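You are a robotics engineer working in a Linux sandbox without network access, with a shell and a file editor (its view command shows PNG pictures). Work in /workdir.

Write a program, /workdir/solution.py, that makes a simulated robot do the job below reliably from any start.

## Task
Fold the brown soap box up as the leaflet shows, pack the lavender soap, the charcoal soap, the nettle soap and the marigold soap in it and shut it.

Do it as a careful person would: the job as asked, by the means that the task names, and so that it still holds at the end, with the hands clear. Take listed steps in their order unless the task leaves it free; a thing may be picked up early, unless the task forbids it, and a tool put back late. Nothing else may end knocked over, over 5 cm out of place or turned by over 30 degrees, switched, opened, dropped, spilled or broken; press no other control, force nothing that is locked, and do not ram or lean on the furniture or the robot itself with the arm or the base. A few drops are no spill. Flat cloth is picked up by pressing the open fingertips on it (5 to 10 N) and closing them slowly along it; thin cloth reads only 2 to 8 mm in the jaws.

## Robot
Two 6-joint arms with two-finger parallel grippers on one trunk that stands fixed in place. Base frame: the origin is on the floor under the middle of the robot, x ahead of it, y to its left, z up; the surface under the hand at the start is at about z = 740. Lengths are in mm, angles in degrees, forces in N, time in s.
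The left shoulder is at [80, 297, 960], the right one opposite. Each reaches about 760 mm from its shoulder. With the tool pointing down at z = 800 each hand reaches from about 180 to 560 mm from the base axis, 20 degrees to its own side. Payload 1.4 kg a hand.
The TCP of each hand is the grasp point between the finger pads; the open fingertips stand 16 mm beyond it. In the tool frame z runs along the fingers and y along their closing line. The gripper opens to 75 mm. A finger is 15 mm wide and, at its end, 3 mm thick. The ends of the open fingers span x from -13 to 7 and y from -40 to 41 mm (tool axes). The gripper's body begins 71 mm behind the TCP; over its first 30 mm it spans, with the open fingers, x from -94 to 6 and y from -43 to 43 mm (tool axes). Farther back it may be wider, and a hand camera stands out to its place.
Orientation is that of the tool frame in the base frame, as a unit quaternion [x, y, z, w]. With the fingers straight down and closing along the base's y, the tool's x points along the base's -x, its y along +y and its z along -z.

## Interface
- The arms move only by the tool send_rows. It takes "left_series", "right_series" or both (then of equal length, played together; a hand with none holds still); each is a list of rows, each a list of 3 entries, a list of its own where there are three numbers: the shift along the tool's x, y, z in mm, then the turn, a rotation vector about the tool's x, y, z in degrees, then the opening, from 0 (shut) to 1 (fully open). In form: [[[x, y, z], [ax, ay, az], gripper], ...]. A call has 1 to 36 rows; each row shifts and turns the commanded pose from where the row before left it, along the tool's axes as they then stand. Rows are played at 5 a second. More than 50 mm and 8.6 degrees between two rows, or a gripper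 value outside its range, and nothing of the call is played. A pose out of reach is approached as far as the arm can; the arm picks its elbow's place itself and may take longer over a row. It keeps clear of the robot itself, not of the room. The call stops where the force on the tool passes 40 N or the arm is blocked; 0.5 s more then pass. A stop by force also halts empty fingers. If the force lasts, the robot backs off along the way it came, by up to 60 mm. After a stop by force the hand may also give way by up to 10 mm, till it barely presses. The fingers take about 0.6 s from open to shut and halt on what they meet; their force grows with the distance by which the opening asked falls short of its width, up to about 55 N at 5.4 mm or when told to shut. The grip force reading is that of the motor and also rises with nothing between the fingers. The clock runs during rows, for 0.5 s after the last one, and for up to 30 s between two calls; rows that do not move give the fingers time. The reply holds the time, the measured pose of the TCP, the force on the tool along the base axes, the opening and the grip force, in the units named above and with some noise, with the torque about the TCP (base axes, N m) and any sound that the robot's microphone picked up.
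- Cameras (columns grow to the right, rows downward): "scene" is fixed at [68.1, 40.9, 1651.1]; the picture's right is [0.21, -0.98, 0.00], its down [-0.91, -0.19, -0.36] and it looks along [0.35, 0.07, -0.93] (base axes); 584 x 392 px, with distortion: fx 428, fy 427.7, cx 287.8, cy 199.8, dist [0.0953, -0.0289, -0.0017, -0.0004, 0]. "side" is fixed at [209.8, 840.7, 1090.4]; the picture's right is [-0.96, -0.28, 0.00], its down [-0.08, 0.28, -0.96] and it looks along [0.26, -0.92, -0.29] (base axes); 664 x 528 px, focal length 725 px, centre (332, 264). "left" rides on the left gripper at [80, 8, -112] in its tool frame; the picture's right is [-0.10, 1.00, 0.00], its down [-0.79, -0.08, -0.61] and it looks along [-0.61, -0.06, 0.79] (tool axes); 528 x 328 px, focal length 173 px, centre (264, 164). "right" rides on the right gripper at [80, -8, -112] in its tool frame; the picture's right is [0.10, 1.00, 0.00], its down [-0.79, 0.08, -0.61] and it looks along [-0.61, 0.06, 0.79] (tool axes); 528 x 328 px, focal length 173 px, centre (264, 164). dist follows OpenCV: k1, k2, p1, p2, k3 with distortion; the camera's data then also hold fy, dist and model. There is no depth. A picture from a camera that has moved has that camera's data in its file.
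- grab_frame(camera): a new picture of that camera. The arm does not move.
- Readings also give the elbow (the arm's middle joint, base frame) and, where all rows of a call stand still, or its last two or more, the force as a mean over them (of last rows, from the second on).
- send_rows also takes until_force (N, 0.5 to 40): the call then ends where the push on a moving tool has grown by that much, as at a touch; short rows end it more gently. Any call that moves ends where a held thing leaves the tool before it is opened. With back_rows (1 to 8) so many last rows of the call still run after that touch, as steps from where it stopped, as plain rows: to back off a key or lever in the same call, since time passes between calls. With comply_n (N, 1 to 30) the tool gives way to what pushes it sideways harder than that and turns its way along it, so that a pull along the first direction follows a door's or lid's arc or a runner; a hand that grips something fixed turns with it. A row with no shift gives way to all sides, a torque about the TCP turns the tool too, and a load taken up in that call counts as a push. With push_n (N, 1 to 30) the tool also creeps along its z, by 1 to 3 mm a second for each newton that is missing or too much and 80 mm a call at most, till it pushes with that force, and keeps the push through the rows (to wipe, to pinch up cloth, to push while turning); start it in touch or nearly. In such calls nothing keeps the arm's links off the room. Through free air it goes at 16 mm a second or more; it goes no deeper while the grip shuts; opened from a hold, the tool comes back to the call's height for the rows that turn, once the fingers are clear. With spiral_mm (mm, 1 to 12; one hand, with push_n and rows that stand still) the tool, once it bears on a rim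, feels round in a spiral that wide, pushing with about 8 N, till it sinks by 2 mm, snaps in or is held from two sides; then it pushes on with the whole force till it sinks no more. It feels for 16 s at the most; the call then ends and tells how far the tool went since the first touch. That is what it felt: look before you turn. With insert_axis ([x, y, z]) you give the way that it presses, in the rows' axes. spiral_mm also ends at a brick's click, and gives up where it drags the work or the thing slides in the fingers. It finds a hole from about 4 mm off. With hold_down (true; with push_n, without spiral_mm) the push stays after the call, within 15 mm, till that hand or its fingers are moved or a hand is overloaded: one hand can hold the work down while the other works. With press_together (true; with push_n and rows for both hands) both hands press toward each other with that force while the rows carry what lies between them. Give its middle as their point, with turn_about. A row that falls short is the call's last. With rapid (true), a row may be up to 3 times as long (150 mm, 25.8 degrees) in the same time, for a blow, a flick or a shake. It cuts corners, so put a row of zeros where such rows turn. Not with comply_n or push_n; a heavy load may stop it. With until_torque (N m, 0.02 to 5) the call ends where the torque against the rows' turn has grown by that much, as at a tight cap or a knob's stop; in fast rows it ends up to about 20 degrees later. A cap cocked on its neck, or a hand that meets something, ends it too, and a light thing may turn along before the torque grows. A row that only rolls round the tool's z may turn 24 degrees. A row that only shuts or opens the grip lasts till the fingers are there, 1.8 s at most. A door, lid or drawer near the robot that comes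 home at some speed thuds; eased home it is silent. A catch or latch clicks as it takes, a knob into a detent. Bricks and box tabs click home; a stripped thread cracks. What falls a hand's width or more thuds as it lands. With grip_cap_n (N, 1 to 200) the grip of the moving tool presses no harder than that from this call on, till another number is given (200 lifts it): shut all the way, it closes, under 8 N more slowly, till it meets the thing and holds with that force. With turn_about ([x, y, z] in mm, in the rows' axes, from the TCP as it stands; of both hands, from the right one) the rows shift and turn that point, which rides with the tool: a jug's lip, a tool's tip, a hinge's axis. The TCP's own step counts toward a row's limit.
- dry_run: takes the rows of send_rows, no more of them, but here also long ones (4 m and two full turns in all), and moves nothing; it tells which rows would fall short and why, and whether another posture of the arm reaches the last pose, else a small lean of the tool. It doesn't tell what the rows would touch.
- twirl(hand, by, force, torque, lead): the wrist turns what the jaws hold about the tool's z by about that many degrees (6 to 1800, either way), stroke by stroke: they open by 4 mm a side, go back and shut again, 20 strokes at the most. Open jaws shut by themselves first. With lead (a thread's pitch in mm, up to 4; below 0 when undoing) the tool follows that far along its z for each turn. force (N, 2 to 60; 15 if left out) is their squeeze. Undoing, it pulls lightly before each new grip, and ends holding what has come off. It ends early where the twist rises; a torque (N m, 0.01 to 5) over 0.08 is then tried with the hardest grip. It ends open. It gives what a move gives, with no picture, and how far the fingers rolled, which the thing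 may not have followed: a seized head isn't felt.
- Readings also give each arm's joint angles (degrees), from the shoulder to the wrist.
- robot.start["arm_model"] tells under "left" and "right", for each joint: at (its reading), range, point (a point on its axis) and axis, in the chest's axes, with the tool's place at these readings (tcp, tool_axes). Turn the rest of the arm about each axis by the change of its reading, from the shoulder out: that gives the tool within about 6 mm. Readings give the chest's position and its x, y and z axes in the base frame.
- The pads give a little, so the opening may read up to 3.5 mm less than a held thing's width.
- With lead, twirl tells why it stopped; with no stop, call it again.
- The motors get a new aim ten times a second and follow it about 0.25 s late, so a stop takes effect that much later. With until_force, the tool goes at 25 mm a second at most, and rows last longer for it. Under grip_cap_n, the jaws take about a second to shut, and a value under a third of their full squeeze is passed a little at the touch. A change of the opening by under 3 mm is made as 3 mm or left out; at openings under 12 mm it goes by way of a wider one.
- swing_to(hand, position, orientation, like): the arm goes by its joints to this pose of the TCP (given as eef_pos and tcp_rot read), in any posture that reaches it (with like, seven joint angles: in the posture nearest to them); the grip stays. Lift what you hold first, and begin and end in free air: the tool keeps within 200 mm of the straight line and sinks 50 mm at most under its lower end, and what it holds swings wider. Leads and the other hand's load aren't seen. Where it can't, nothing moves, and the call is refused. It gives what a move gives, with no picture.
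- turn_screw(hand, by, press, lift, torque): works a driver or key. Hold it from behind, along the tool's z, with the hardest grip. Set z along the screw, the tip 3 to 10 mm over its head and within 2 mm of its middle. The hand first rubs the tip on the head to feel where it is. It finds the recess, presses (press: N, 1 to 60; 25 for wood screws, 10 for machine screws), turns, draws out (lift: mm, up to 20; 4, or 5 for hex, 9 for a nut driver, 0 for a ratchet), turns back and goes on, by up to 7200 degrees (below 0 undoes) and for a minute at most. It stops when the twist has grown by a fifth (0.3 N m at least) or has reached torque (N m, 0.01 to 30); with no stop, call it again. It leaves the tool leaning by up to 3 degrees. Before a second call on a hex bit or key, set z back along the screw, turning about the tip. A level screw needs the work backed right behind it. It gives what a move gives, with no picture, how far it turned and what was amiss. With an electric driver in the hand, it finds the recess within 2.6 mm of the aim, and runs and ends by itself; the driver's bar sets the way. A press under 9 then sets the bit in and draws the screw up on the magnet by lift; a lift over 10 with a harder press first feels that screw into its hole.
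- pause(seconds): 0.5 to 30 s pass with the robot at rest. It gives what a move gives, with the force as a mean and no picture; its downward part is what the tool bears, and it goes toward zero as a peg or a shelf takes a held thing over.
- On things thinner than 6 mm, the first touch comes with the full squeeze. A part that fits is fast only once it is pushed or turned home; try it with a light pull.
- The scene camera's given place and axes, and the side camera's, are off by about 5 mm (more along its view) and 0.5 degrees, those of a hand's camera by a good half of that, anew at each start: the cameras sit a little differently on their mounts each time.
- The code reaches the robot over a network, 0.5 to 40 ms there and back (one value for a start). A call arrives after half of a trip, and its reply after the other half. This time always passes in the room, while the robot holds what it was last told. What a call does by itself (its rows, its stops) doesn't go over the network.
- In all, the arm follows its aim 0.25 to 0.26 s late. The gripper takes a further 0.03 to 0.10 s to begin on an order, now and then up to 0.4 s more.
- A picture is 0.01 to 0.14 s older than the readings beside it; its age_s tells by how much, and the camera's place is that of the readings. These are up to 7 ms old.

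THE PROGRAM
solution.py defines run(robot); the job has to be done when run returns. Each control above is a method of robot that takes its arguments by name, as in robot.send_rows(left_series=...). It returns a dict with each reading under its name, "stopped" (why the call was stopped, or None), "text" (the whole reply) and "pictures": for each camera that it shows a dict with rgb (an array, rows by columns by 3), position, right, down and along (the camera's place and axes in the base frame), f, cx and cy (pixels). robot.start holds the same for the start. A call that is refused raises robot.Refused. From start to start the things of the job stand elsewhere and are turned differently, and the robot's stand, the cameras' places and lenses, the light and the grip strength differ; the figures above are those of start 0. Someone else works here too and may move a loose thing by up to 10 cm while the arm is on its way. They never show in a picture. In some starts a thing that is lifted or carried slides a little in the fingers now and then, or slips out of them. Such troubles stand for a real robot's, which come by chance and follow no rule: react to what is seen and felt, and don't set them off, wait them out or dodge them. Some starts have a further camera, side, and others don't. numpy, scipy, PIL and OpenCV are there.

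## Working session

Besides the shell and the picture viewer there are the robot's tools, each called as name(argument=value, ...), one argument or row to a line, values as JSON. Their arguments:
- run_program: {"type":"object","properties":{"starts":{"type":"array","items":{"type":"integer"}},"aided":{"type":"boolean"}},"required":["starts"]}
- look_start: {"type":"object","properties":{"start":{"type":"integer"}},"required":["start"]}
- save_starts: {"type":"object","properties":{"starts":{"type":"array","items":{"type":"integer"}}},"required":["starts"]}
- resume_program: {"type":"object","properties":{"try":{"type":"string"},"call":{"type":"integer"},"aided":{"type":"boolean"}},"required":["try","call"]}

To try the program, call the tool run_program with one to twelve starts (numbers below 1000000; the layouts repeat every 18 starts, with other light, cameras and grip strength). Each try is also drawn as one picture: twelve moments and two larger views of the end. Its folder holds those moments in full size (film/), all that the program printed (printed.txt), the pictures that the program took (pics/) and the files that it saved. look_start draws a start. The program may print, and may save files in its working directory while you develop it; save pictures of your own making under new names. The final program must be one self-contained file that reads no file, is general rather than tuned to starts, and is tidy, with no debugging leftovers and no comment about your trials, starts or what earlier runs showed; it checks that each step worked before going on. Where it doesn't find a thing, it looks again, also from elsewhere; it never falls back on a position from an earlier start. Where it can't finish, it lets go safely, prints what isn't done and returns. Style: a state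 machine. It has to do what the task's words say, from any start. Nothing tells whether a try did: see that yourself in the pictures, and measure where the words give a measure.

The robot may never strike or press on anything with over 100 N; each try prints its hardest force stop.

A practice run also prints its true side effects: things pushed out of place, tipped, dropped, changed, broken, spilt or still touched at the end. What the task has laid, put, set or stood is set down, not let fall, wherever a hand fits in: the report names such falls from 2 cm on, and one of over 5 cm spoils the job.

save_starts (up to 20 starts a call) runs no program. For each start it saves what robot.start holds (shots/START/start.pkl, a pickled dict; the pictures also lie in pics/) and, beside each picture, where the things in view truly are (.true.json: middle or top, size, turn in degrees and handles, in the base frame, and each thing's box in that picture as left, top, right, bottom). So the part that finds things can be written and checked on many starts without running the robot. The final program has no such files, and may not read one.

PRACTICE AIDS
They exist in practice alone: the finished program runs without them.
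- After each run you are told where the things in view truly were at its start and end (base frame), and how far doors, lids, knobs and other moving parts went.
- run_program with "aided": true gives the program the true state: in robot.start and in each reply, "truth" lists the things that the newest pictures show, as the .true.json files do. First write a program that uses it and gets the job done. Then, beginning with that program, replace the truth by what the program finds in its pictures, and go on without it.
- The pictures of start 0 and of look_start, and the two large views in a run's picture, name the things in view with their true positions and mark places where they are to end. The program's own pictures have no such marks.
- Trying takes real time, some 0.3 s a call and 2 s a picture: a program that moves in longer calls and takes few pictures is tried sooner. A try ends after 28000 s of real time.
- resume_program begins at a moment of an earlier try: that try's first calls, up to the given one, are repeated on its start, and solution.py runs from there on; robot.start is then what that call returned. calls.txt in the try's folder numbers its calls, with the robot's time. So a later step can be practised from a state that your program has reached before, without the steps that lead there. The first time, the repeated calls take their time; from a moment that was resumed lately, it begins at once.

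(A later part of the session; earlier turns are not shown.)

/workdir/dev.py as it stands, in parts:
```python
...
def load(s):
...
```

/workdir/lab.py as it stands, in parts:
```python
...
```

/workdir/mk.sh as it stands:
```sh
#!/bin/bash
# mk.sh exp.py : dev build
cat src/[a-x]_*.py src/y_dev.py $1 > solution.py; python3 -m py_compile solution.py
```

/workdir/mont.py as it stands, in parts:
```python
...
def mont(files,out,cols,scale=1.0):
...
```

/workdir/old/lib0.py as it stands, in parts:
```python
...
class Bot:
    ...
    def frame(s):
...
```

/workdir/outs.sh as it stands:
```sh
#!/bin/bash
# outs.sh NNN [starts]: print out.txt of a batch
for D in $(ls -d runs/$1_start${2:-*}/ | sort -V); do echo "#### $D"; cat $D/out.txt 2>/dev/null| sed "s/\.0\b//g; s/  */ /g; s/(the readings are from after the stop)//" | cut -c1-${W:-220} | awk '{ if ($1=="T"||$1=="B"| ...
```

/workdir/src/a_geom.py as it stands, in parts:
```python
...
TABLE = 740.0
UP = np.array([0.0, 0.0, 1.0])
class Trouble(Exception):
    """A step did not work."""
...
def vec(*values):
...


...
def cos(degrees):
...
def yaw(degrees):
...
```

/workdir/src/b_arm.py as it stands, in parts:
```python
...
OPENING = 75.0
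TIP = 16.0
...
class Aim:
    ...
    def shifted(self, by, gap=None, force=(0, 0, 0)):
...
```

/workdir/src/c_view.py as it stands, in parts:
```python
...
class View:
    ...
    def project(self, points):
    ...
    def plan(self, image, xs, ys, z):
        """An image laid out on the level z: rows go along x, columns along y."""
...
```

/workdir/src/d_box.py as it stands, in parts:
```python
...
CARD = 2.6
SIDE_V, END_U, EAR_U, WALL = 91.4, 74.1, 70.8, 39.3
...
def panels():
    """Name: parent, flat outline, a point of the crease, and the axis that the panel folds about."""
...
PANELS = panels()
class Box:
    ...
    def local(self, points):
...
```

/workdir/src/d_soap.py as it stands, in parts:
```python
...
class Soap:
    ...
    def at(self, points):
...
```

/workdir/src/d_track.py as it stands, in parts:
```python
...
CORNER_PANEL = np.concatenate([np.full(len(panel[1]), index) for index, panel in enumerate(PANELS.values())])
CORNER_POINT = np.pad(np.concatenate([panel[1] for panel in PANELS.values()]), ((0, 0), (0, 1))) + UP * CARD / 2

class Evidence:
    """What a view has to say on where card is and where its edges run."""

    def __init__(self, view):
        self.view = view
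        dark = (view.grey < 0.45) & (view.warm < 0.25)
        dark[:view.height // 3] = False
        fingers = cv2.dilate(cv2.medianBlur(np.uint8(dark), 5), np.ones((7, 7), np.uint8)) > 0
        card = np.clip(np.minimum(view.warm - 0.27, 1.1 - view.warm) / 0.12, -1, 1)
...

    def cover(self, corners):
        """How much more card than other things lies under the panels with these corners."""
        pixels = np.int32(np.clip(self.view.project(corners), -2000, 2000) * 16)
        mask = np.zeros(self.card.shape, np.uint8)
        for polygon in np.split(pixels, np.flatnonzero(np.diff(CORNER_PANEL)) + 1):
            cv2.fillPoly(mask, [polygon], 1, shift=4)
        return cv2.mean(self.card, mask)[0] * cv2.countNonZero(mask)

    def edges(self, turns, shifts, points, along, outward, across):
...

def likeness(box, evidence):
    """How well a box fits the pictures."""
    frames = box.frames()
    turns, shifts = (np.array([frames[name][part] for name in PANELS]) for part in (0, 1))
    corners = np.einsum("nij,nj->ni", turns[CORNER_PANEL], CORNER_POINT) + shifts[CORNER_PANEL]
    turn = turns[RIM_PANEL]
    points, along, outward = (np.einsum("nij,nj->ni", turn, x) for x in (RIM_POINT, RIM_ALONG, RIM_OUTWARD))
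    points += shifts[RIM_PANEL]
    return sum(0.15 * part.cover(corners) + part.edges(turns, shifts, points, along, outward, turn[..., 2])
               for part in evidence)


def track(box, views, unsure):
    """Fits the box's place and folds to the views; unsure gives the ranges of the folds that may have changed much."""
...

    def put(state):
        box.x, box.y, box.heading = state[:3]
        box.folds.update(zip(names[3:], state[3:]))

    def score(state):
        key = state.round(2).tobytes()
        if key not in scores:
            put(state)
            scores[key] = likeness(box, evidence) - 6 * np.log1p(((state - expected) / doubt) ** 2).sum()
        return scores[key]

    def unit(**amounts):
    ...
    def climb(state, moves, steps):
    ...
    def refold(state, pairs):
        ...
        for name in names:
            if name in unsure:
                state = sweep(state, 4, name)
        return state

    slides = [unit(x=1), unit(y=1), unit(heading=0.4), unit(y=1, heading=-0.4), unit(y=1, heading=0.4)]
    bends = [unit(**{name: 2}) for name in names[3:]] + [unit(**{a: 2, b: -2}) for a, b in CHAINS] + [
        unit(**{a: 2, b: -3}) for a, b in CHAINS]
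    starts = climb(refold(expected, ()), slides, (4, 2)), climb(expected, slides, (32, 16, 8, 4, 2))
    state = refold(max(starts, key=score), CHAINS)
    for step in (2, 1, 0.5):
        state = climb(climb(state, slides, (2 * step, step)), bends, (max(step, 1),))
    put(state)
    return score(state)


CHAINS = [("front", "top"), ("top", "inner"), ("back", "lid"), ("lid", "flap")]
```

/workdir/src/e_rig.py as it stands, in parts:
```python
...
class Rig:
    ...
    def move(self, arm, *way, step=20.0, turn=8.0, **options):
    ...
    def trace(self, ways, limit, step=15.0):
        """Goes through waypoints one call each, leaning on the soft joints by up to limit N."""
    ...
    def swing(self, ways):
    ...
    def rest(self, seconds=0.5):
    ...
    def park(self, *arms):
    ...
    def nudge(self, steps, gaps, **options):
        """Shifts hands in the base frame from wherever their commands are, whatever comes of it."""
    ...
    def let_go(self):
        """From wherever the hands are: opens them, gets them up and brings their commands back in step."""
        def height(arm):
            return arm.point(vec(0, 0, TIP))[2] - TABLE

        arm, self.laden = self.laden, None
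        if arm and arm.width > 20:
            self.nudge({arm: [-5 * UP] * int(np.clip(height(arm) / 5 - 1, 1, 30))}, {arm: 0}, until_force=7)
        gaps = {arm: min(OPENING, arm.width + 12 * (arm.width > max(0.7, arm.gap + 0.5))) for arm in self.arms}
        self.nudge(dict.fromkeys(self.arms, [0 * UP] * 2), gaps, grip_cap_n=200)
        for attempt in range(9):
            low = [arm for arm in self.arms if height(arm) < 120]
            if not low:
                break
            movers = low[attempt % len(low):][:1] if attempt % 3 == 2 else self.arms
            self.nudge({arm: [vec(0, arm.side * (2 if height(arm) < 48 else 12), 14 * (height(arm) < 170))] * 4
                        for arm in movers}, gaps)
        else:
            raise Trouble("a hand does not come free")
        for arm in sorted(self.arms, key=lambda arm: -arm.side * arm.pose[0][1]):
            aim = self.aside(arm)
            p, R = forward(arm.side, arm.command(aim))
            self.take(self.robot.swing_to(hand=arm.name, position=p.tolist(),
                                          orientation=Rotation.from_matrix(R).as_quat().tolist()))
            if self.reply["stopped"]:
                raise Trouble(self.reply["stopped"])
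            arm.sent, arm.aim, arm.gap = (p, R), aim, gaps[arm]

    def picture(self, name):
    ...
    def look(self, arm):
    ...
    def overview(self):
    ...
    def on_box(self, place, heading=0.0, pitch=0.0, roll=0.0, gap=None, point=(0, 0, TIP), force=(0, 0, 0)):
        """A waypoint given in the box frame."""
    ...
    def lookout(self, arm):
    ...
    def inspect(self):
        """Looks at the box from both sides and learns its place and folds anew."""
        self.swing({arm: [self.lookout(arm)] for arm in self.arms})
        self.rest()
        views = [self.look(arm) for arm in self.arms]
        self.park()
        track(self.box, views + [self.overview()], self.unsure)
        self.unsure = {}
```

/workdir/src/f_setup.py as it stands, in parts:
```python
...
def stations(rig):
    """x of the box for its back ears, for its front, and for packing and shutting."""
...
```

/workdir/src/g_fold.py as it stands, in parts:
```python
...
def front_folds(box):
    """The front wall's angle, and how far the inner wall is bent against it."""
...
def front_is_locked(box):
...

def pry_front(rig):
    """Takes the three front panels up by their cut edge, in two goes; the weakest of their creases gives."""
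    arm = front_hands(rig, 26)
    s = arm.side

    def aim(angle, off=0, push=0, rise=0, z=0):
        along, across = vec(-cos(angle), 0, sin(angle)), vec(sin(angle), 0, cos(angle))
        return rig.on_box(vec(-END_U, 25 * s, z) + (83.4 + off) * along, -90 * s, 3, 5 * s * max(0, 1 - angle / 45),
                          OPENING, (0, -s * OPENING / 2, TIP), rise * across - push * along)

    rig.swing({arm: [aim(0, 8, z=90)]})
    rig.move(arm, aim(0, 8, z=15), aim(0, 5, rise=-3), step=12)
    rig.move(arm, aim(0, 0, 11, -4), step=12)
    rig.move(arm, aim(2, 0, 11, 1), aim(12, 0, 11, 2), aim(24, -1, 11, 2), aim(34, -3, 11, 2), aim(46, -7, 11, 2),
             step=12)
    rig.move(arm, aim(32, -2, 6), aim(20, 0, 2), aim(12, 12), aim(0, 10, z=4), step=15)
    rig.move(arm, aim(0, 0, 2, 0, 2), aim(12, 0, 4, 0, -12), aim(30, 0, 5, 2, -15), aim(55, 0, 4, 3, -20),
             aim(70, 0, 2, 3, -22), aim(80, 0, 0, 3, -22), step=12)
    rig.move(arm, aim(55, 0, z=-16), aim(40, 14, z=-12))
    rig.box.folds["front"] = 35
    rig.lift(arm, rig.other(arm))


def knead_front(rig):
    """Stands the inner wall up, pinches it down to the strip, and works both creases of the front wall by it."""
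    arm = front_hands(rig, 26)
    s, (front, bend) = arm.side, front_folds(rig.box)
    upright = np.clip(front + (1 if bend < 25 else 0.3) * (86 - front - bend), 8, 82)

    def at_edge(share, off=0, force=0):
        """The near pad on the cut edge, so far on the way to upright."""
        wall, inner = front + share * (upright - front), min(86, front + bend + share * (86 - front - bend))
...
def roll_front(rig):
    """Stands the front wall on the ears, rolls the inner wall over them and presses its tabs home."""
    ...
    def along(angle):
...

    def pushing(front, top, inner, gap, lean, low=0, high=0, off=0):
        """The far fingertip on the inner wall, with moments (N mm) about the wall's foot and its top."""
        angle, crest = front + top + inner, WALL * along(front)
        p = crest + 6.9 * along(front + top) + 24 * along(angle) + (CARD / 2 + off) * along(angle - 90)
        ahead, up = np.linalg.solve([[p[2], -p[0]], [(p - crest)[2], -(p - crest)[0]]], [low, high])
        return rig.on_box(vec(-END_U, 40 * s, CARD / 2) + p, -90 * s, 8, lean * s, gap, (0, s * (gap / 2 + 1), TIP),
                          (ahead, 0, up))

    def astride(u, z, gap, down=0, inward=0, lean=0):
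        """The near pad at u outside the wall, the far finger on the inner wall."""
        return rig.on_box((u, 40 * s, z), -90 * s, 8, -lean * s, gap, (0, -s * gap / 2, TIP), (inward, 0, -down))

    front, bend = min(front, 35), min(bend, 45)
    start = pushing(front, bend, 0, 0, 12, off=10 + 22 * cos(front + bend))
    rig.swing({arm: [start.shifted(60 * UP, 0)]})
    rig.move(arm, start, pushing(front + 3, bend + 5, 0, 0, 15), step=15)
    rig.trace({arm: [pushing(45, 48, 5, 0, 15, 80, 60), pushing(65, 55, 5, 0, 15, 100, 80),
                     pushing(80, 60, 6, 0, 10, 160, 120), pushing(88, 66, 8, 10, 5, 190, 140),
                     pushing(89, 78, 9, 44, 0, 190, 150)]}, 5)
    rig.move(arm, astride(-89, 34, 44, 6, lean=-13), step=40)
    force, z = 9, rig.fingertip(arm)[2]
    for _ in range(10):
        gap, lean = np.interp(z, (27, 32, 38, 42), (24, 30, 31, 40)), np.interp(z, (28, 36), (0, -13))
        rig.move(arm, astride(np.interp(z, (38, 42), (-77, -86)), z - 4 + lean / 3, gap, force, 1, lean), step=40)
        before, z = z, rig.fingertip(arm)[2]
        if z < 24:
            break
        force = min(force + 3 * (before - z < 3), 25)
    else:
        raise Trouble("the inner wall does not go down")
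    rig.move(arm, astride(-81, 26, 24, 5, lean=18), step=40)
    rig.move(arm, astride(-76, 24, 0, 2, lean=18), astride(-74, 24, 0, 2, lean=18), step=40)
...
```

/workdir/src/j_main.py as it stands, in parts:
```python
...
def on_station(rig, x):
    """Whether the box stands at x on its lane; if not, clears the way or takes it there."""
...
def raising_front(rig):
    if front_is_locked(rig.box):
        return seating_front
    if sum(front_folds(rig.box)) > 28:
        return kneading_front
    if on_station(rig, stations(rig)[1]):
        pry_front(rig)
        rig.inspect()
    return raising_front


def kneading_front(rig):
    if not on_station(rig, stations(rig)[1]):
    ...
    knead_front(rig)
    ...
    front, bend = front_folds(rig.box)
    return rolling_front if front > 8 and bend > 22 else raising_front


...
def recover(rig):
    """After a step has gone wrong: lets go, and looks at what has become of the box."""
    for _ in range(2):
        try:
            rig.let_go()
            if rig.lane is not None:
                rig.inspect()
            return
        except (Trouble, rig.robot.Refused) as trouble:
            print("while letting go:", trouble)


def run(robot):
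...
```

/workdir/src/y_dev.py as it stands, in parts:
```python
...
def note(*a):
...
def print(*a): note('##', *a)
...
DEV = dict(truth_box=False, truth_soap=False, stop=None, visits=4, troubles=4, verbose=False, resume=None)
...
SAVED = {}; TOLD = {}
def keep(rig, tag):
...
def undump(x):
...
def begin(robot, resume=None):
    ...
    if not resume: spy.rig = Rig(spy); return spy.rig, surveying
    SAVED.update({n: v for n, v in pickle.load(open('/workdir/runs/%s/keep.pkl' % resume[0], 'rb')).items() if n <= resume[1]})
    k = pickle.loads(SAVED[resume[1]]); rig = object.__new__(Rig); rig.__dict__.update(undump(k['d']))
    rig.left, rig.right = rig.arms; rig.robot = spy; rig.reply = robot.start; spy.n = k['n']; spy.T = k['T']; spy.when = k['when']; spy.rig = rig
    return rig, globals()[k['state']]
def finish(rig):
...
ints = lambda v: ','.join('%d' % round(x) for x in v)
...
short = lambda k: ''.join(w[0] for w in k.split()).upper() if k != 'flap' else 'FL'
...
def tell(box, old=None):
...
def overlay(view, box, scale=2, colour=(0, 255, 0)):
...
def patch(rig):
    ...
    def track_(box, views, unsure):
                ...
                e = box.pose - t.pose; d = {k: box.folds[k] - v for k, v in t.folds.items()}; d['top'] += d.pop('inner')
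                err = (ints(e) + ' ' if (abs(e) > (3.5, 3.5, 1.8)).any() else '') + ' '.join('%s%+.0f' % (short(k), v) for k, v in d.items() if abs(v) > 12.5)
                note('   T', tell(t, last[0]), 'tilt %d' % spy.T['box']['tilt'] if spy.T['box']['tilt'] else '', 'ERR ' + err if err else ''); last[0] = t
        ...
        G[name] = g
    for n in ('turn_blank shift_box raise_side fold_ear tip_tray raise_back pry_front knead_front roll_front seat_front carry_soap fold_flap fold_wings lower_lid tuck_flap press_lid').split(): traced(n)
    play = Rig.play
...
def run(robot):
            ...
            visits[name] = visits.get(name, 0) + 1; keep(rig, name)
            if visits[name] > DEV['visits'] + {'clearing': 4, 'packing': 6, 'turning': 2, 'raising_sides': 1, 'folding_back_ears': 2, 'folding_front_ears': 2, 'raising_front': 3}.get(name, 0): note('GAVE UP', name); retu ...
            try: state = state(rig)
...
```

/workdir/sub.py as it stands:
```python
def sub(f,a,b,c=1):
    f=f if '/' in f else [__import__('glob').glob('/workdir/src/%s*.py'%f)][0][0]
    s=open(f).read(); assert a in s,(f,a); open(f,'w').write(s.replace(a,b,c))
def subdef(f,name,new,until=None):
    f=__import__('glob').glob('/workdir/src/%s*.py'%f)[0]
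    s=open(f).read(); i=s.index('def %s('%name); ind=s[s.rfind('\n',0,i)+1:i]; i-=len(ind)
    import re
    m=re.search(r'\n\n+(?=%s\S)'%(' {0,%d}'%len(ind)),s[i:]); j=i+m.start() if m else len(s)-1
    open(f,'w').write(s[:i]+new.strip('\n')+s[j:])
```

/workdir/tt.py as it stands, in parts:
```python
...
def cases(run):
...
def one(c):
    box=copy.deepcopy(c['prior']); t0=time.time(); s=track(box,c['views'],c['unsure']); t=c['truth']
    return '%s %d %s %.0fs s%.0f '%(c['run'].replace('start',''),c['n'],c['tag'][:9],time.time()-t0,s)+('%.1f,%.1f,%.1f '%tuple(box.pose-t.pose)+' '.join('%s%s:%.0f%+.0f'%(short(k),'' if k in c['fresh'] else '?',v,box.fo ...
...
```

View /workdir/v/a.png

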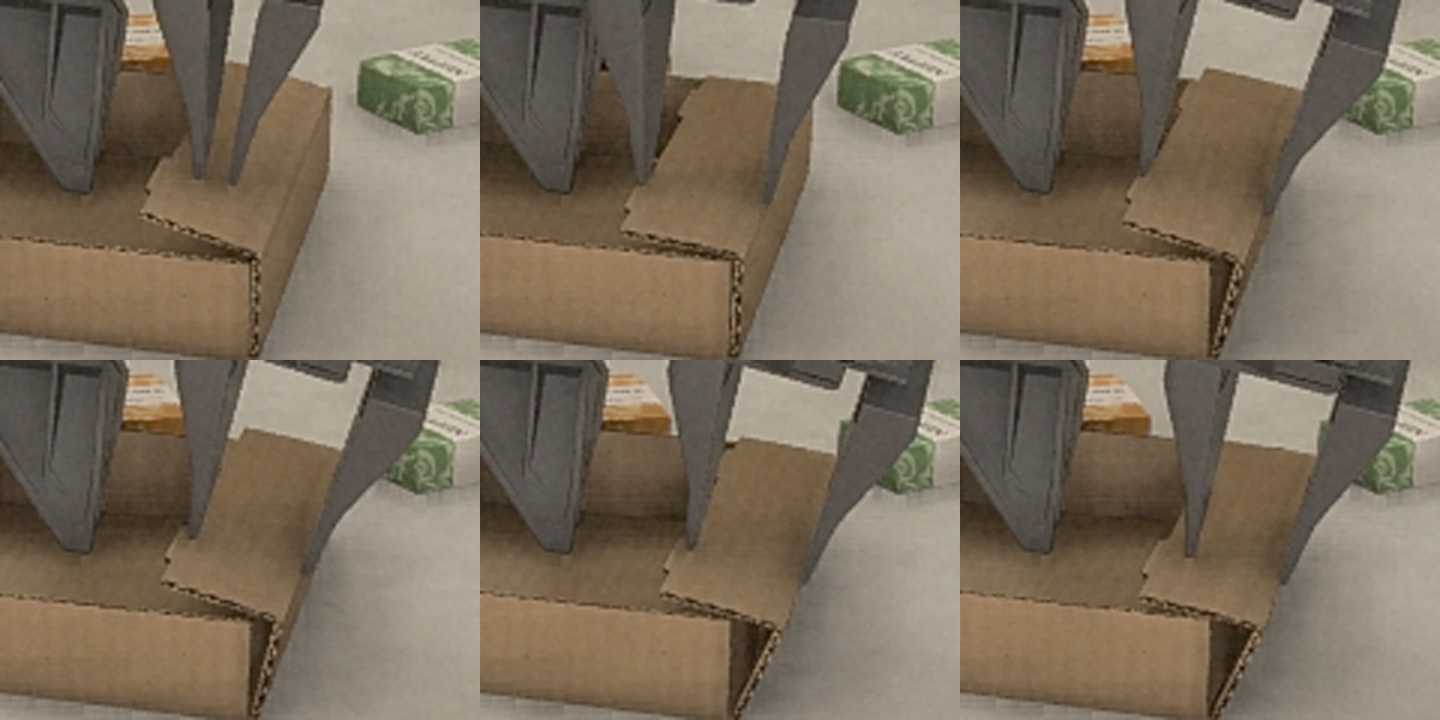

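```bash
cd /workdir; cp src/g_fold.py old/g_fold_073.py; python3 - <<'E'
from sub import *
subdef('g_','knead_front','@@'); sub('g_','@@\n\n\n','')
sub('g_','''    rig.box.folds["front"] = 35
''','''    rig.box.folds.update({"front": 22, "top": 35})
''')
sub('g_','''    def pushing(front, top, inner, gap, lean, low=0, high=0, off=0):
        """The far fingertip on the inner wall, with moments (N mm) about the wall's foot and its top."""
        angle, crest = front + top + inner, WALL * along(front)
        p = crest + 6.9 * along(front + top) + 24 * along(angle) + (CARD / 2 + off) * along(angle - 90)
        ahead, up = np.linalg.solve([[p[2], -p[0]], [(p - crest)[2], -(p - crest)[0]]], [low, high])
        return rig.on_box(vec(-END_U, 40 * s, CARD / 2) + p, -90 * s, 8, lean * s, gap, (0, s * (gap / 2 + 1), TIP),
                          (ahead, 0, up))
''','''    def pushing(wall, top, gap, ahead=0, down=0, radius=np.interp(bend, (42, 65), (29, 12)), off=0):
        """The far fingertip on the inner wall, so far from the front wall's crest."""
        angle = wall + max(top, bend)
        place = WALL * along(wall) + radius * along(angle) + (CARD / 2 + off) * along(angle - 90)
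        return rig.on_box(place + (-END_U, 40 * s, CARD / 2), -90 * s, 8, 14 * s, gap, (0, s * (gap / 2 + 1), TIP),
                          (ahead, 0, -down))
''')
sub('g_','''    front, bend = min(front, 35), min(bend, 45)
    start = pushing(front, bend, 0, 0, 12, off=10 + 22 * cos(front + bend))
    rig.swing({arm: [start.shifted(60 * UP, 0)]})
    rig.move(arm, start, pushing(front + 3, bend + 5, 0, 0, 15), step=15)
    rig.trace({arm: [pushing(45, 48, 5, 0, 15, 80, 60), pushing(65, 55, 5, 0, 15, 100, 80),
                     pushing(80, 60, 6, 0, 10, 160, 120), pushing(88, 66, 8, 10, 5, 190, 140),
                     pushing(89, 78, 9, 44, 0, 190, 150)]}, 5)
    rig.move(arm, astride(-89, 34, 44, 6, lean=-13), step=40)
''','''    start = pushing(front, bend, 0, off=10 + 22 * max(0, cos(front + bend)))
    rig.swing({arm: [start.shifted(60 * UP, 0)]})
    rig.move(arm, start, pushing(front + 5, bend + 8, 0, 1), step=15)
    rig.trace({arm: [pushing(max(45, front + 10), 52, 0, 2.5), pushing(65, 58, 46, 2.5, 1), pushing(80, 64, 46, 2.5, 2.5),
                     pushing(88, 72, 46, 2, 4), pushing(89, 86, 46, 1.5, 6, 30)]}, 5)
''')
sub('g_',"rig.move(arm, astride(np.interp(z, (38, 42), (-77, -86)), z - 4 + lean / 3, gap, force, 1, lean), step=40)",
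"rig.move(arm, astride(np.interp(z, (34, 39), (-77, -84)), z - 4 + lean / 3, gap, force, 1, lean), step=40)")
sub('g_',"gap, lean = np.interp(z, (27, 32, 38, 42), (24, 30, 31, 40)), np.interp(z, (28, 36), (0, -13))","gap, lean = np.interp(z, (27, 31, 34, 39), (24, 30, 32, 40)), np.interp(z, (28, 36), (0, -13))")
subdef('j_','kneading_front','@@'); sub('j_','@@\n\n\n','')
subdef('j_','rolling_front','@@'); sub('j_','@@\n\n\n','')
subdef('j_','raising_front','''
def folding_front(rig):
    if front_is_locked(rig.box):
        return seating_front
    if on_station(rig, stations(rig)[1]):
        if sum(front_folds(rig.box)) > 32:
            roll_front(rig)
        else:
            pry_front(rig)
        rig.inspect()
    return folding_front
''')
sub('j_','raising_front','folding_front',9)
sub('y_','pry_front knead_front','pry_front'); sub('y_',"'raising_front': 3","'folding_front': 3")
sub('y_',"return rig, globals()[k['state']]","return rig, globals()[{'raising_front': 'folding_front', 'kneading_front': 'folding_front', 'rolling_front': 'folding_front'}.get(k['state'], k['state'])]")
sub('y_',"    SAVED.update({n: v","""    if isinstance(resume, list):
        def far(r):
            d = undump(pickle.loads(pickle.load(open('/workdir/runs/%s/keep.pkl' % r[0], 'rb'))[r[1]])['d'])
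            return sum(np.linalg.norm(a.motor_pose[0] - robot.start[a.name + '_eef_pos']) for a in d['arms'])
        resume = min(resume, key=far); note('resume', resume, far(resume))
    SAVED.update({n: v""")
sub('y_',"""err = (ints(e) + ' ' if (abs(e) > (3.5, 3.5, 1.8)).any() else '') + ' '.join('%s%+.0f' % (short(k), v) for k, v in d.items() if abs(v) > 12.5)""",
"""err = (ints(e) + ' ' if (abs(e) > (3.5, 3.5, 1.8)).any() else '') + ' '.join('%s%+.0f' % (short(k), v) for k, v in d.items() if abs(v) > 12.5 and not (front_is_locked(t) and front_is_locked(box) and ('ear' in k or k == 'top')))""")
# let go
sub('e_','''        gaps = {arm: min(OPENING, arm.width + 12 * (arm.width > max(0.7, arm.gap + 0.5))) for arm in self.arms}
        self.nudge(dict.fromkeys(self.arms, [0 * UP] * 2), gaps, grip_cap_n=200)
        for attempt in range(9):
            low = [arm for arm in self.arms if height(arm) < 120]
            if not low:
                break
            movers = low[attempt % len(low):][:1] if attempt % 3 == 2 else self.arms
''','''        gaps = {arm: min(OPENING, arm.width + 14 * (arm.width > 0.7)) for arm in self.arms}
        self.nudge(dict.fromkeys(self.arms, [0 * UP] * 2), gaps, grip_cap_n=200)
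        for attempt in range(10):
            low = sorted((arm for arm in self.arms if height(arm) < 120), key=height, reverse=True)
            if not low:
                break
            movers = low[attempt // 3 % len(low):][:1] if attempt % 3 == 0 or attempt == 1 else self.arms
            gaps.update({arm: OPENING for arm in movers if attempt and gaps[arm] > 1})
''')
# tracker
sub('d_track','''    def score(state):
        key = state.round(2).tobytes()
        if key not in scores:
            put(state)
            scores[key] = likeness(box, evidence) - 6 * np.log1p(((state - expected) / doubt) ** 2).sum()
        return scores[key]
''','''    def score(state):
        key = state.round(2).tobytes()
        if key not in scores:
            put(state)
            scores[key] = likeness(box, evidence) - 6 * np.log1p(((state - expected) / doubt) ** 2).sum()
        return scores[key] if 150 < state[0] < 700 and abs(state[1]) < 400 else -np.inf
''')
sub('d_track','''    starts = climb(refold(expected, ()), slides, (4, 2)), climb(expected, slides, (32, 16, 8, 4, 2))
    state = refold(max(starts, key=score), CHAINS)
''','''    state = max(climb(refold(expected, ()), slides, (4, 2)), climb(expected, slides, (32, 16, 8, 4, 2)), key=score)
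    put(state)
    if np.linalg.norm(state[:3] - expected[:3]) > 25 or evidence[-1].share(box) < 0.3:
        starts = [np.r_[pose, expected[3:]] for pose in evidence[-1].search(box)]
        state = max([state] + [climb(start, slides, (16, 8, 4, 2)) for start in starts], key=score)
    state = refold(state, CHAINS)
''')
sub('d_track','''    put(state)
    return score(state)
''','''    put(state)
    if evidence[-1].share(box) < 0.2:
        put(expected)
        raise Trouble("the box is not to be seen")
''')
sub('d_track','''    def cover(self, corners):
        """How much more card than other things lies under the panels with these corners."""
        pixels = np.int32(np.clip(self.view.project(corners), -2000, 2000) * 16)
        mask = np.zeros(self.card.shape, np.uint8)
        for polygon in np.split(pixels, np.flatnonzero(np.diff(CORNER_PANEL)) + 1):
            cv2.fillPoly(mask, [polygon], 1, shift=4)
        return cv2.mean(self.card, mask)[0] * cv2.countNonZero(mask)
''','''    def shape(self, corners):
        """The pixels that the panels with these corners cover."""
        pixels = np.int32(np.clip(self.view.project(corners), -2000, 2000) * 16)
        mask = np.zeros(self.card.shape, np.uint8)
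        for polygon in np.split(pixels, np.flatnonzero(np.diff(CORNER_PANEL)) + 1):
            cv2.fillPoly(mask, [polygon], 1, shift=4)
        return mask

    def cover(self, corners):
        """How much more card than other things lies under the panels."""
        mask = self.shape(corners)
        return cv2.mean(self.card, mask)[0] * cv2.countNonZero(mask)

    def share(self, box):
        return cv2.mean(self.card, self.shape(placed(box)[2]))[0]

    def search(self, box):
        """For each of several headings, the place on the whole table that suits the box's shape best."""
        xs, ys = np.arange(-120, 1000, 6.0), np.arange(-720, 720, 6.0)
        card = self.view.plan(self.card, xs, ys, TABLE + 15)
        corners = box.local(placed(box)[2])
        for heading in box.heading + np.arange(-90, 91, 15):
            outline = cv2.convexHull(np.int32((corners @ yaw(heading).T)[:, 1::-1] / 6 + 50))
            shape = cv2.fillPoly(np.zeros((101, 101), np.float32), [outline], 1)
            score = cv2.matchTemplate(card, 2 * shape - cv2.dilate(shape, np.ones((7, 7))), cv2.TM_CCORR)
            i, j = np.unravel_index(score.argmax(), score.shape)
            yield xs[i + 50], ys[j + 50], heading
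''')
sub('d_track','''def likeness(box, evidence):
    """How well a box fits the pictures."""
    frames = box.frames()
    turns, shifts = (np.array([frames[name][part] for name in PANELS]) for part in (0, 1))
    corners = np.einsum("nij,nj->ni", turns[CORNER_PANEL], CORNER_POINT) + shifts[CORNER_PANEL]
''','''def likeness(box, evidence):
    """How well a box fits the pictures."""
    turns, shifts, corners = placed(box)
''')
sub('d_track','''class Evidence:''','''def placed(box):
    """The panels' turns and shifts, and their corners in the base frame."""
    frames = box.frames()
    turns, shifts = (np.array([frames[name][part] for name in PANELS]) for part in (0, 1))
    return turns, shifts, np.einsum("nij,nj->ni", turns[CORNER_PANEL], CORNER_POINT) + shifts[CORNER_PANEL]


class Evidence:''')
sub('e_','''        self.swing({arm: [self.lookout(arm)] for arm in self.arms})
        self.rest()
        views = [self.look(arm) for arm in self.arms]
        self.park()
        track(self.box, views + [self.overview()], self.unsure)
        self.unsure = {}''','''        for _ in range(2):
            before = self.box.pose
            self.swing({arm: [self.lookout(arm)] for arm in self.arms})
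            self.rest()
            views = [self.look(arm) for arm in self.arms]
            self.park()
            track(self.box, views + [self.overview()], self.unsure)
            if np.linalg.norm(self.box.pose - before) < 60:
                break
        self.unsure = {}''')
sub('/workdir/tt.py',"s=track(box,c['views'],c['unsure'])","track(box,c['views'],c['unsure']); s=100*Evidence(c['views'][-1]).share(box)")
E
export OMP_NUM_THREADS=1 OPENBLAS_NUM_THREADS=1; python3 tt.py 073_start10:370:391 073_start14:414:559:585:608:626:644:663 073_start17:544:568:586:604:622:647:668:688:708
cat > e.py <<'E'
DEV.update(troubles=0, resume=[('073_start0',301),('073_start9',292),('073_start3',430)], verbose={'roll_front': lambda arm: ('right',) if arm.name=='left' else None}, stop='seating_front', below=70, visits=-1)
E
./mk.sh e.py
```

```text
073_10 370 roll_fron 8s s44 8.3,-28.4,0.7 F:38-19 T:55-19 FL:-0-12 LFE:82-14 LBE:86+16 LW?:0-8 RBE:93+9 RW:8-6
073_10 391 shift_box 5s s43 8.3,-28.4,0.3 F:38-17 I:26-22 FL:-0-12 LBE:86+6 LW?:0-8 RS:87+13 RBE:93+9 RW:8-6
073_14 414 roll_fron 3s s73 1.4,-0.8,0.6 T:79+19 I:100-6 FL?:0-8 LFE:90+6 LBE:91+5 RFE:90-6 RBE:93+7
073_14 585 fold_flap 3s s36 1.9,-0.1,0.6 T:87+13 B?:30+10 FL?:-1+67 LFE:90+18 LBE:89+11 LW:0-6 RFE:90+22 RBE:89+9
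073_14 608 fold_wing 5s s30 1.8,-0.6,-0.0 T:87+13 B?:30+8 L?:-1+32 FL?:-1+49 LFE:90+8 LBE:89+13 RS:91+5 RFE:90+26 RBE:89+15
073_14 626 lower_lid 6s s28 0.3,-0.1,0.2 T:87+13 FL?:-1+51 LFE:90+8 LBE:94+8 RFE:90+22 RBE:89+17
073_14 644 shift_box 1s s31 0.8,-1.6,0.8 T:87+13 FL?:-1+53 LFE:90+6 LBE:94+14 RFE:90+10 RBE:89+19
073_14 663 lower_lid 3s s91 -1.7,-0.7,-0.0 T?:87+13 LBE:94+14 LW:88-6 RFE:90+8 RBE:89+19 RW:86+6
073_17 544 fold_flap 5s s28 -0.1,0.6,-0.2 F?:89+7 T:88-9 I:91+34 B?:31+7 FL?:-1+67 LBE:90+4 LW:0-8 RBE:90+8
multiprocessing.pool.RemoteTraceback: 
"""
Traceback (most recent call last):
  File "/workdir/tt.py", line 17, in job
    cv2.setNumThreads(1); return one(C[a])
                                 ~~~^^^^^^
  File "/workdir/tt.py", line 14, in one
    box=copy.deepcopy(c['prior']); t0=time.time(); track(box,c['views'],c['unsure']); s=100*Evidence(c['views'][-1]).share(box); t=c['truth']
                                                   ~~~~~^^^^^^^^^^^^^^^^^^^^^^^^^^^^
  File "<string>", line 858, in track
lab.Trouble: the box is not to be seen
"""

The above exception was the direct cause of the following exception:

Traceback (most recent call last):
  File "/workdir/tt.py", line 24, in <module>
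    for l in p.imap(job,range(len(C))): print(l)
             ~~~~~~^^^^^^^^^^^^^^^^^^^
lab.Trouble: the box is not to be seen
```

resume_program(
  try="073_start0",
  call=301,
  aided=true,
)

```text
start 0: the program ran to its end; ended at 501 s after 48 calls; force stops 0; side effects: none; picture: runs/075_start0/film.png
truly, at the start (base frame, mm): brown soap box middle [325.0, 96.0, 741.0], turned -82.0 degrees; lavender soap middle [343.0, 277.0, 752.0], turned 17.0 degrees; brown soap box inside top [326.0, 96.0, 743.0], turned -82.0 degrees; charcoal soap middle [444.0, 305.0, 752.0], turned -85.0 degrees; nettle soap middle [276.0, -133.0, 752.0], turned -134.0 degrees; marigold soap middle [426.0, -130.0, 752.0], turned 116.0 degrees; brown soap box right side middle [341.0, -14.0, 741.0], turned to 0.0 degrees (shut 90.0, open 0.0); brown soap box right front ear middle [247.0, -28.0, 741.0], turned to 0.0 degrees (shut 90.0, open 0.0); brown soap box right back ear middle [433.0, 0.0, 741.0], turned to 0.0 degrees (shut 90.0, open 0.0); brown soap box front wall middle [232.0, 82.0, 741.0], turned to -0.0 degrees (shut 90.0, open 0.0); brown soap box left side middle [308.0, 206.0, 741.0], turned to 0.0 degrees (shut 90.0, open 0.0); brown soap box wall top middle [209.0, 79.0, 741.0], turned to 0.0 degrees (shut 90.0, open 0.0); brown soap box inner wall middle [187.0, 75.0, 741.0], turned to 0.0 degrees (shut 90.0, open 0.0); brown soap box back wall middle [417.0, 110.0, 741.0], turned to -0.0 degrees (shut 90.0, open 0.0); brown soap box left front ear middle [214.0, 192.0, 741.0], turned to 0.0 degrees (shut 90.0, open 0.0); brown soap box left back ear middle [400.0, 219.0, 741.0], turned to 0.0 degrees (shut 90.0, open 0.0)
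truly, at the end (base frame, mm): brown soap box middle [391.0, 59.0, 741.0], turned -90.0 degrees; lavender soap middle [289.0, 303.0, 752.0], turned 0.0 degrees; brown soap box inside top [393.0, 59.0, 743.0], turned -90.0 degrees; charcoal soap middle [444.0, 305.0, 752.0], turned -85.0 degrees; nettle soap middle [276.0, -133.0, 752.0], turned -134.0 degrees; marigold soap middle [426.0, -130.0, 752.0], turned 116.0 degrees; gift crate middle [308.0, 500.0, 756.0], turned -90.0 degrees; brown soap box left front ear middle [321.0, 127.0, 761.0], turned to 89.5 degrees (shut 90.0, open 0.0); brown soap box left side middle [392.0, 151.0, 761.0], turned to 90.3 degrees (shut 90.0, open 0.0); brown soap box wall top middle [320.0, 60.0, 781.0], turned to 78.3 degrees (shut 90.0, open 0.0); brown soap box left back ear middle [462.0, 128.0, 761.0], turned to 92.6 degrees (shut 90.0, open 0.0); brown soap box inner wall middle [324.0, 60.0, 763.0], turned to 100.5 degrees (shut 90.0, open 0.0); brown soap box front wall middle [317.0, 60.0, 761.0], turned to 89.4 degrees (shut 90.0, open 0.0); brown soap box left lid wing middle [561.0, 159.0, 798.0], turned to 7.3 degrees (shut 90.0, open 0.0); brown soap box right side middle [391.0, -32.0, 761.0], turned to 90.2 degrees (shut 90.0, open 0.0); brown soap box right front ear middle [320.0, -7.0, 761.0], turned to 89.5 degrees (shut 90.0, open 0.0)
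truly, parts that move: brown soap box right side turns from 90 (shut) to 0 (open) degrees: 0 at the start, 0 to 160.7 on the way, 90.2 at the end; brown soap box right front ear turns from 90 (shut) to 0 (open) degrees: 0 at the start, -77.1 to 163.2 on the way, 89.5 at the end; brown soap box right back ear turns from 90 (shut) to 0 (open) degrees: 0 at the start, -77.1 to 172 on the way, 84.6 at the end; brown soap box front wall turns from 90 (shut) to 0 (open) degrees: -0 at the start, -0 to 91.1 on the way, 89.4 at the end; brown soap box left side turns from 90 (shut) to 0 (open) degrees: 0 at the start, 0 to 160 on the way, 90.3 at the end; brown soap box wall top turns from 90 (shut) to 0 (open) degrees: 0 at the start, 0 to 98.3 on the way, 78.3 at the end; brown soap box inner wall turns from 90 (shut) to 0 (open) degrees: 0 at the start, 0 to 119.7 on the way, 100.5 at the end; brown soap box back wall turns from 90 (shut) to 0 (open) degrees: -0 at the start, -0.5 to 85.6 on the way, 30.6 at the end
```

resume_program(
  try="073_start3",
  call=430,
  aided=true,
)

```text
start 3: the program ran to its end; ended at 674 s after 38 calls; force stops 1, the hardest at 40 N; side effects: soap box is still touched; soap box inner is still touched; picture: runs/076_start3/film.png
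truly, at the start (base frame, mm): brown soap box middle [341.0, -75.0, 741.0], turned -67.0 degrees; lavender soap middle [303.0, 152.0, 752.0], turned 151.0 degrees; brown soap box inside top [343.0, -74.0, 743.0], turned -67.0 degrees; charcoal soap middle [425.0, 133.0, 752.0], turned 111.0 degrees; nettle soap middle [539.0, -260.0, 752.0], turned -41.0 degrees; marigold soap middle [306.0, -329.0, 752.0], turned 45.0 degrees; brown soap box left side middle [299.0, 28.0, 741.0], turned to -0.0 degrees (shut 90.0, open 0.0); brown soap box left back ear middle [385.0, 63.0, 741.0], turned to 0.0 degrees (shut 90.0, open 0.0); brown soap box left front ear middle [211.0, -9.0, 741.0], turned to 0.0 degrees (shut 90.0, open 0.0); brown soap box left lid wing middle [473.0, 90.0, 741.0], turned to 0.0 degrees (shut 90.0, open 0.0); brown soap box back wall middle [428.0, -39.0, 741.0], turned to 0.0 degrees (shut 90.0, open 0.0); brown soap box right front ear middle [296.0, -214.0, 741.0], turned to 0.0 degrees (shut 90.0, open 0.0); brown soap box wall top middle [234.0, -120.0, 741.0], turned to 0.0 degrees (shut 90.0, open 0.0); brown soap box front wall middle [255.0, -111.0, 741.0], turned to 0.0 degrees (shut 90.0, open 0.0); brown soap box inner wall middle [213.0, -128.0, 741.0], turned to 0.0 degrees (shut 90.0, open 0.0); brown soap box right side middle [384.0, -178.0, 741.0], turned to 0.0 degrees (shut 90.0, open 0.0)
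truly, at the end (base frame, mm): brown soap box middle [386.0, 5.0, 741.0], turned -91.0 degrees; lavender soap middle [507.0, 206.0, 752.0], turned -179.0 degrees; brown soap box inside top [388.0, 5.0, 743.0], turned -91.0 degrees; charcoal soap middle [519.0, 290.0, 752.0], turned -179.0 degrees; nettle soap middle [539.0, -260.0, 752.0], turned -41.0 degrees; marigold soap middle [306.0, -329.0, 752.0], turned 45.0 degrees; brown soap box wall top middle [301.0, 6.0, 778.0], turned to 103.7 degrees (shut 90.0, open 0.0); brown soap box right side middle [385.0, -87.0, 761.0], turned to 90.0 degrees (shut 90.0, open 0.0); brown soap box inner wall middle [323.0, 6.0, 780.0], turned to 4.3 degrees (shut 90.0, open 0.0); brown soap box front wall middle [305.0, 6.0, 760.0], turned to 68.1 degrees (shut 90.0, open 0.0); brown soap box right back ear middle [458.0, -66.0, 761.0], turned to 84.1 degrees (shut 90.0, open 0.0); brown soap box left front ear middle [339.0, 88.0, 761.0], turned to 159.7 degrees (shut 90.0, open 0.0); brown soap box right front ear middle [336.0, -77.0, 761.0], turned to 157.9 degrees (shut 90.0, open 0.0); brown soap box back wall middle [477.0, 3.0, 752.0], turned to 32.0 degrees (shut 90.0, open 0.0); brown soap box left side middle [387.0, 96.0, 761.0], turned to 90.8 degrees (shut 90.0, open 0.0); brown soap box left back ear middle [457.0, 73.0, 760.0], turned to 93.2 degrees (shut 90.0, open 0.0)
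truly, parts that move: brown soap box left side turns from 90 (shut) to 0 (open) degrees: -0 at the start, -0.1 to 153.2 on the way, 90.8 at the end; brown soap box left back ear turns from 90 (shut) to 0 (open) degrees: 0 at the start, -49.2 to 172.1 on the way, 93.2 at the end; brown soap box left front ear turns from 90 (shut) to 0 (open) degrees: 0 at the start, -49.3 to 162.3 on the way, 159.7 at the end; brown soap box left lid wing turns from 90 (shut) to 0 (open) degrees: 0 at the start, 0 to 0.1 on the way, 0.1 at the end; brown soap box back wall turns from 90 (shut) to 0 (open) degrees: 0 at the start, 0 to 87.4 on the way, 32 at the end; brown soap box right front ear turns from 90 (shut) to 0 (open) degrees: 0 at the start, -30.2 to 159.5 on the way, 157.9 at the end; brown soap box wall top turns from 90 (shut) to 0 (open) degrees: 0 at the start, 0 to 148.2 on the way, 103.7 at the end; brown soap box front wall turns from 90 (shut) to 0 (open) degrees: 0 at the start, 0 to 72.8 on the way, 68.1 at the end
```

```bash
cd /workdir; ./outs.sh 075; ./outs.sh 076
```

```text
#### runs/075_start0/

resume ('073_start0', 301) 0.58
 > roll_front 301
 l 306 -122,40,44 1,0,0 tip -123,42,42 rot 0,0,0 F -3,1,-2 w0 [BW=31 FW=32 IW=2 LBE=93 LFE=81 LS=84 RBE=84 RFE=84 RS=88 WT=41 box=391,60,741/1/0]
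 l 308 -100,40,58 2,0,0 tip -100,42,58 rot 0,1,0 F -5,2,-3 w0 [FW=50 IW=3 RFE=85 WT=43]
 l 310 -76,40,62 2,0,-1 tip -78,42,62 rot 0,0,0 F -3,2,2 w46 [FW=70 IW=4 LFE=85 LS=82 RFE=88 WT=51 box=391,60,741/0/0]
 l 312 -58,40,58 2,0,-2 tip -58,42,58 rot 0,0,0 F -5,1,3 w46 [FW=90 LFE=96 RFE=90 WT=54]
 l 314 -49,40,52 2,0,-4 tip -54,42,51 rot 1,1,0 F -6,3,5 w45 [FW=91 IW=8 LFE=101 LS=84 RFE=92 WT=70]
 l 316 -45,40,45 2,0,-6 tip -49,41,44 rot 0,1,0 F -8,3,9 w46 [IW=10 LFE=100 LS=88 RFE=98 WT=85]
 l 318 -83,40,30 1,0,-9 tip -88,41,30 rot 0,1,-1 F -3,-1,8 w40 [IW=12 LFE=96 LS=90 RFE=94 RS=90 WT=94]
 l 320 -77,40,27 1,0,-9 tip -78,41,26 rot 0,0,0 F -3,1,8 w33 [FW=90 IW=19 LFE=92 RFE=92 WT=98]
 l 322 -77,40,24 1,0,-9 tip -78,42,25 rot 0,0,0 F -4,1,9 w27 [IW=35 RFE=91]
 ! 323 ['stopped in row 1 (left hand): the held thing left the tool; ']
 ! 324 ['stopped in row 2 (left hand): the held thing left the tool; ']
 l 326 -77,40,21 1,0,-9 tip -79,42,20 rot 0,0,0 F -2,0,7 w23 [IW=50 LFE=90 RBE=85 RFE=90 box=391,59,741/0/0]
 l 327 -77,40,21 1,0,-9 tip -79,42,20 rot 0,0,0 F -2,0,7 w23 []
 l 328 -77,40,21 1,0,-9 tip -79,42,20 rot 0,0,0 F -2,0,7 w23 []
 l 330 -81,40,26 0,0,-5 tip -82,44,24 rot 2,-1,0 F -9,2,2 w27 [FW=91 IW=61 LFE=93 RFE=93 WT=94 box=391,59,742/0/0]
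 l 332 -74,40,24 0,0,-2 tip -76,44,23 rot 1,0,0 F 2,-2,2 w14 [IW=110 LFE=90 RFE=90 WT=70 box=392,60,741/0/0]
 l 334 -71,40,23 0,0,-2 tip -73,43,24 rot 1,0,-1 F 0,0,5 w9 [IW=120 WT=60]
 l 337 -71,40,20 0,0,-12 tip -73,43,22 rot 1,0,-1 F -1,1,13 w9 [IW=117 WT=63]
 ! 338 ['heard: click, click']
 l 339 -71,40,20 0,0,-20 tip -74,43,19 rot 1,0,-1 F -1,0,20 w10 [IW=101 WT=79]
 l 341 -71,40,20 0,0,-28 tip -75,44,8 rot 1,0,-1 F 1,-2,19 w10 [box=392,59,741/0/0] T 391,60,1 F=89 T=78 I=100 B=31 FL=-18 LS=90 LFE=90 LBE=93 LW=7 RS=90 RFE=90 RBE=85 
END 349 t 501.2 real 60.51 clicks 2
#### runs/076_start3/

resume ('073_start3', 430) 0.53
 > roll_front 430
 l 435 -109,40,23 1,0,0 tip -113,40,24 rot 0,0,0 F -7,6,2 w0 [BW=32 FW=14 IW=1 LBE=93 LFE=83 LS=85 RBE=78 RFE=82 RS=83 WT=94 box=385,5,741/0/0]
 l 437 -95,40,39 2,0,0 tip -97,40,37 rot 0,1,0 F -4,1,0 w0 [FW=38 RFE=83 WT=109]
 l 439 -81,40,44 2,0,-1 tip -78,40,45 rot 0,0,0 F -2,-2,2 w46 [FW=51 IW=2 LFE=96 RFE=100 RS=84 WT=108 box=385,5,741/-1/0]
 l 441 -69,40,44 2,0,-2 tip -70,40,46 rot 0,0,0 F -3,-5,3 w46 [FW=56 LFE=104 LS=86 RFE=107 RS=85]
 l 443 -64,40,43 2,0,-4 tip -69,41,45 rot 0,1,0 F -7,2,9 w46 [FW=57 LFE=106 RFE=109 RS=86]
 l 445 -45,40,43 2,0,-6 tip -63,41,43 rot 1,3,0 F -12,2,15 w46 [FW=64 LFE=140 LS=88 RBE=80 RFE=140 RS=88 WT=106 box=386,5,741/-1/0]
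 l 447 -84,40,31 1,0,-9 tip -104,40,36 rot 0,3,0 F -7,-1,14 w40 [IW=3]
 l 449 -84,40,32 1,0,-12 tip -104,40,36 rot 0,3,0 F -7,-3,18 w40 [LFE=141 RFE=141]
 l 451 -84,40,31 1,0,-15 tip -104,40,36 rot 0,3,0 F -6,-2,20 w40 [LFE=143 RFE=142]
 l 453 -84,40,31 1,0,-18 tip -103,40,36 rot 0,3,0 F -8,-2,24 w40 [FW=65 LFE=145 LS=89 RBE=81 RFE=145 WT=105]
 l 455 -84,40,31 1,0,-21 tip -104,41,35 rot 1,3,0 F -7,-1,24 w40 [LFE=148 RFE=147]
 l 457 -84,40,30 1,0,-24 tip -104,41,33 rot 1,3,0 F -7,-1,27 w40 [FW=66 LFE=151 RBE=82 RFE=150]
 l 459 -81,40,28 1,0,-25 tip -101,42,32 rot 1,3,0 F -8,0,28 w36 [FW=67 IW=4 LFE=155 LS=90 RBE=83 RFE=154 RS=89]
 l 461 -78,40,27 1,0,-25 tip -97,42,32 rot 2,2,0 F -10,1,30 w33 [LFE=158 RBE=84 RFE=156 RS=90 WT=104]
 l 463 -78,40,27 1,0,-25 tip -97,42,32 rot 2,2,0 F -9,0,30 w33 [FW=68 LFE=159 RFE=157]
 l 465 -79,40,27 1,0,-25 tip -98,44,32 rot 2,2,0 F -8,-1,30 w33 [LFE=160 LS=91 RFE=158]
 l 465 -79,40,27 1,0,-25 tip -98,44,32 rot 2,2,0 F -8,-1,30 w33 
 r 465 15,-37,3 -3,0,-14 tip 13,-40,2 rot 0,0,0 F 2,0,15 w0 
## TROUBLE 468 folding_front the inner wall does not go down
```

```bash
cd /workdir; python3 - <<'E'
from sub import *
sub('d_track','''        return cv2.mean(self.card, self.shape(placed(box)[2]))[0]''','''        """The part of the box's shape that shows card."""
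        return cv2.mean(np.uint8(self.card > 0.2), self.shape(placed(box)[2]))[0]''')
sub('d_track','share(box) < 0.3:','share(box) < 0.45:'); sub('d_track','share(box) < 0.2:','share(box) < 0.3:')
E
cat > ov.py <<'E'
# ov.py RUN cols cams n... : tracker overlays (n = call of the left picture)
from tt import *
run=sys.argv[1]; C={c['n']:c for c in cases(run)}; ims=[]
for n in sys.argv[4:]:
    c=C[int(n)]; box=copy.deepcopy(c['prior']); track(box,c['views'],c['unsure']); print(n,tell(box),'share %.2f'%Evidence(c['views'][-1]).share(box))
    for i in sys.argv[3]:
        v=c['views'][int(i)]; k=2 if i!='2' else 3; im=overlay(v,box,k); im=cv2.addWeighted(im,.45,cv2.resize(np.ascontiguousarray(v.picture['rgb'][...,::-1]),None,fx=k,fy=k,interpolation=cv2.INTER_CUBIC),.75,0)
        p=v.project(box.at([45,0,50]))*k; x0=int(np.clip(p[0]-260,0,im.shape[1]-520)); y0=int(np.clip(p[1]-190,0,im.shape[0]-380)); ims.append(im[y0:y0+380,x0:x0+520])
mont(ims,'/workdir/v/a.png',int(sys.argv[2]),1.0)
E
export OMP_NUM_THREADS=1 OPENBLAS_NUM_THREADS=1; python3 ov.py 073_start17 3 012 586 622 708
```

```text
586 365,-12,-2 F=96 T=79 I=126 B=40 L=27 FL=50 LS=90 LFE=86 LBE=92 LW=66 RS=92 RFE=84 RBE=94 RW=56 share 0.58
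622 354,-8,-5 F=90 T=79 I=127 B=87 L=71 FL=52 LS=90 LFE=86 LBE=90 LW=92 RS=88 RFE=86 RBE=92 RW=88 share 0.92Traceback (most recent call last):
  File "/workdir/ov.py", line 5, in <module>
    c=C[int(n)]; box=copy.deepcopy(c['prior']); track(box,c['views'],c['unsure']); print(n,tell(box),'share %.2f'%Evidence(c['views'][-1]).share(box))
      ~^^^^^^^^
KeyError: 708
```

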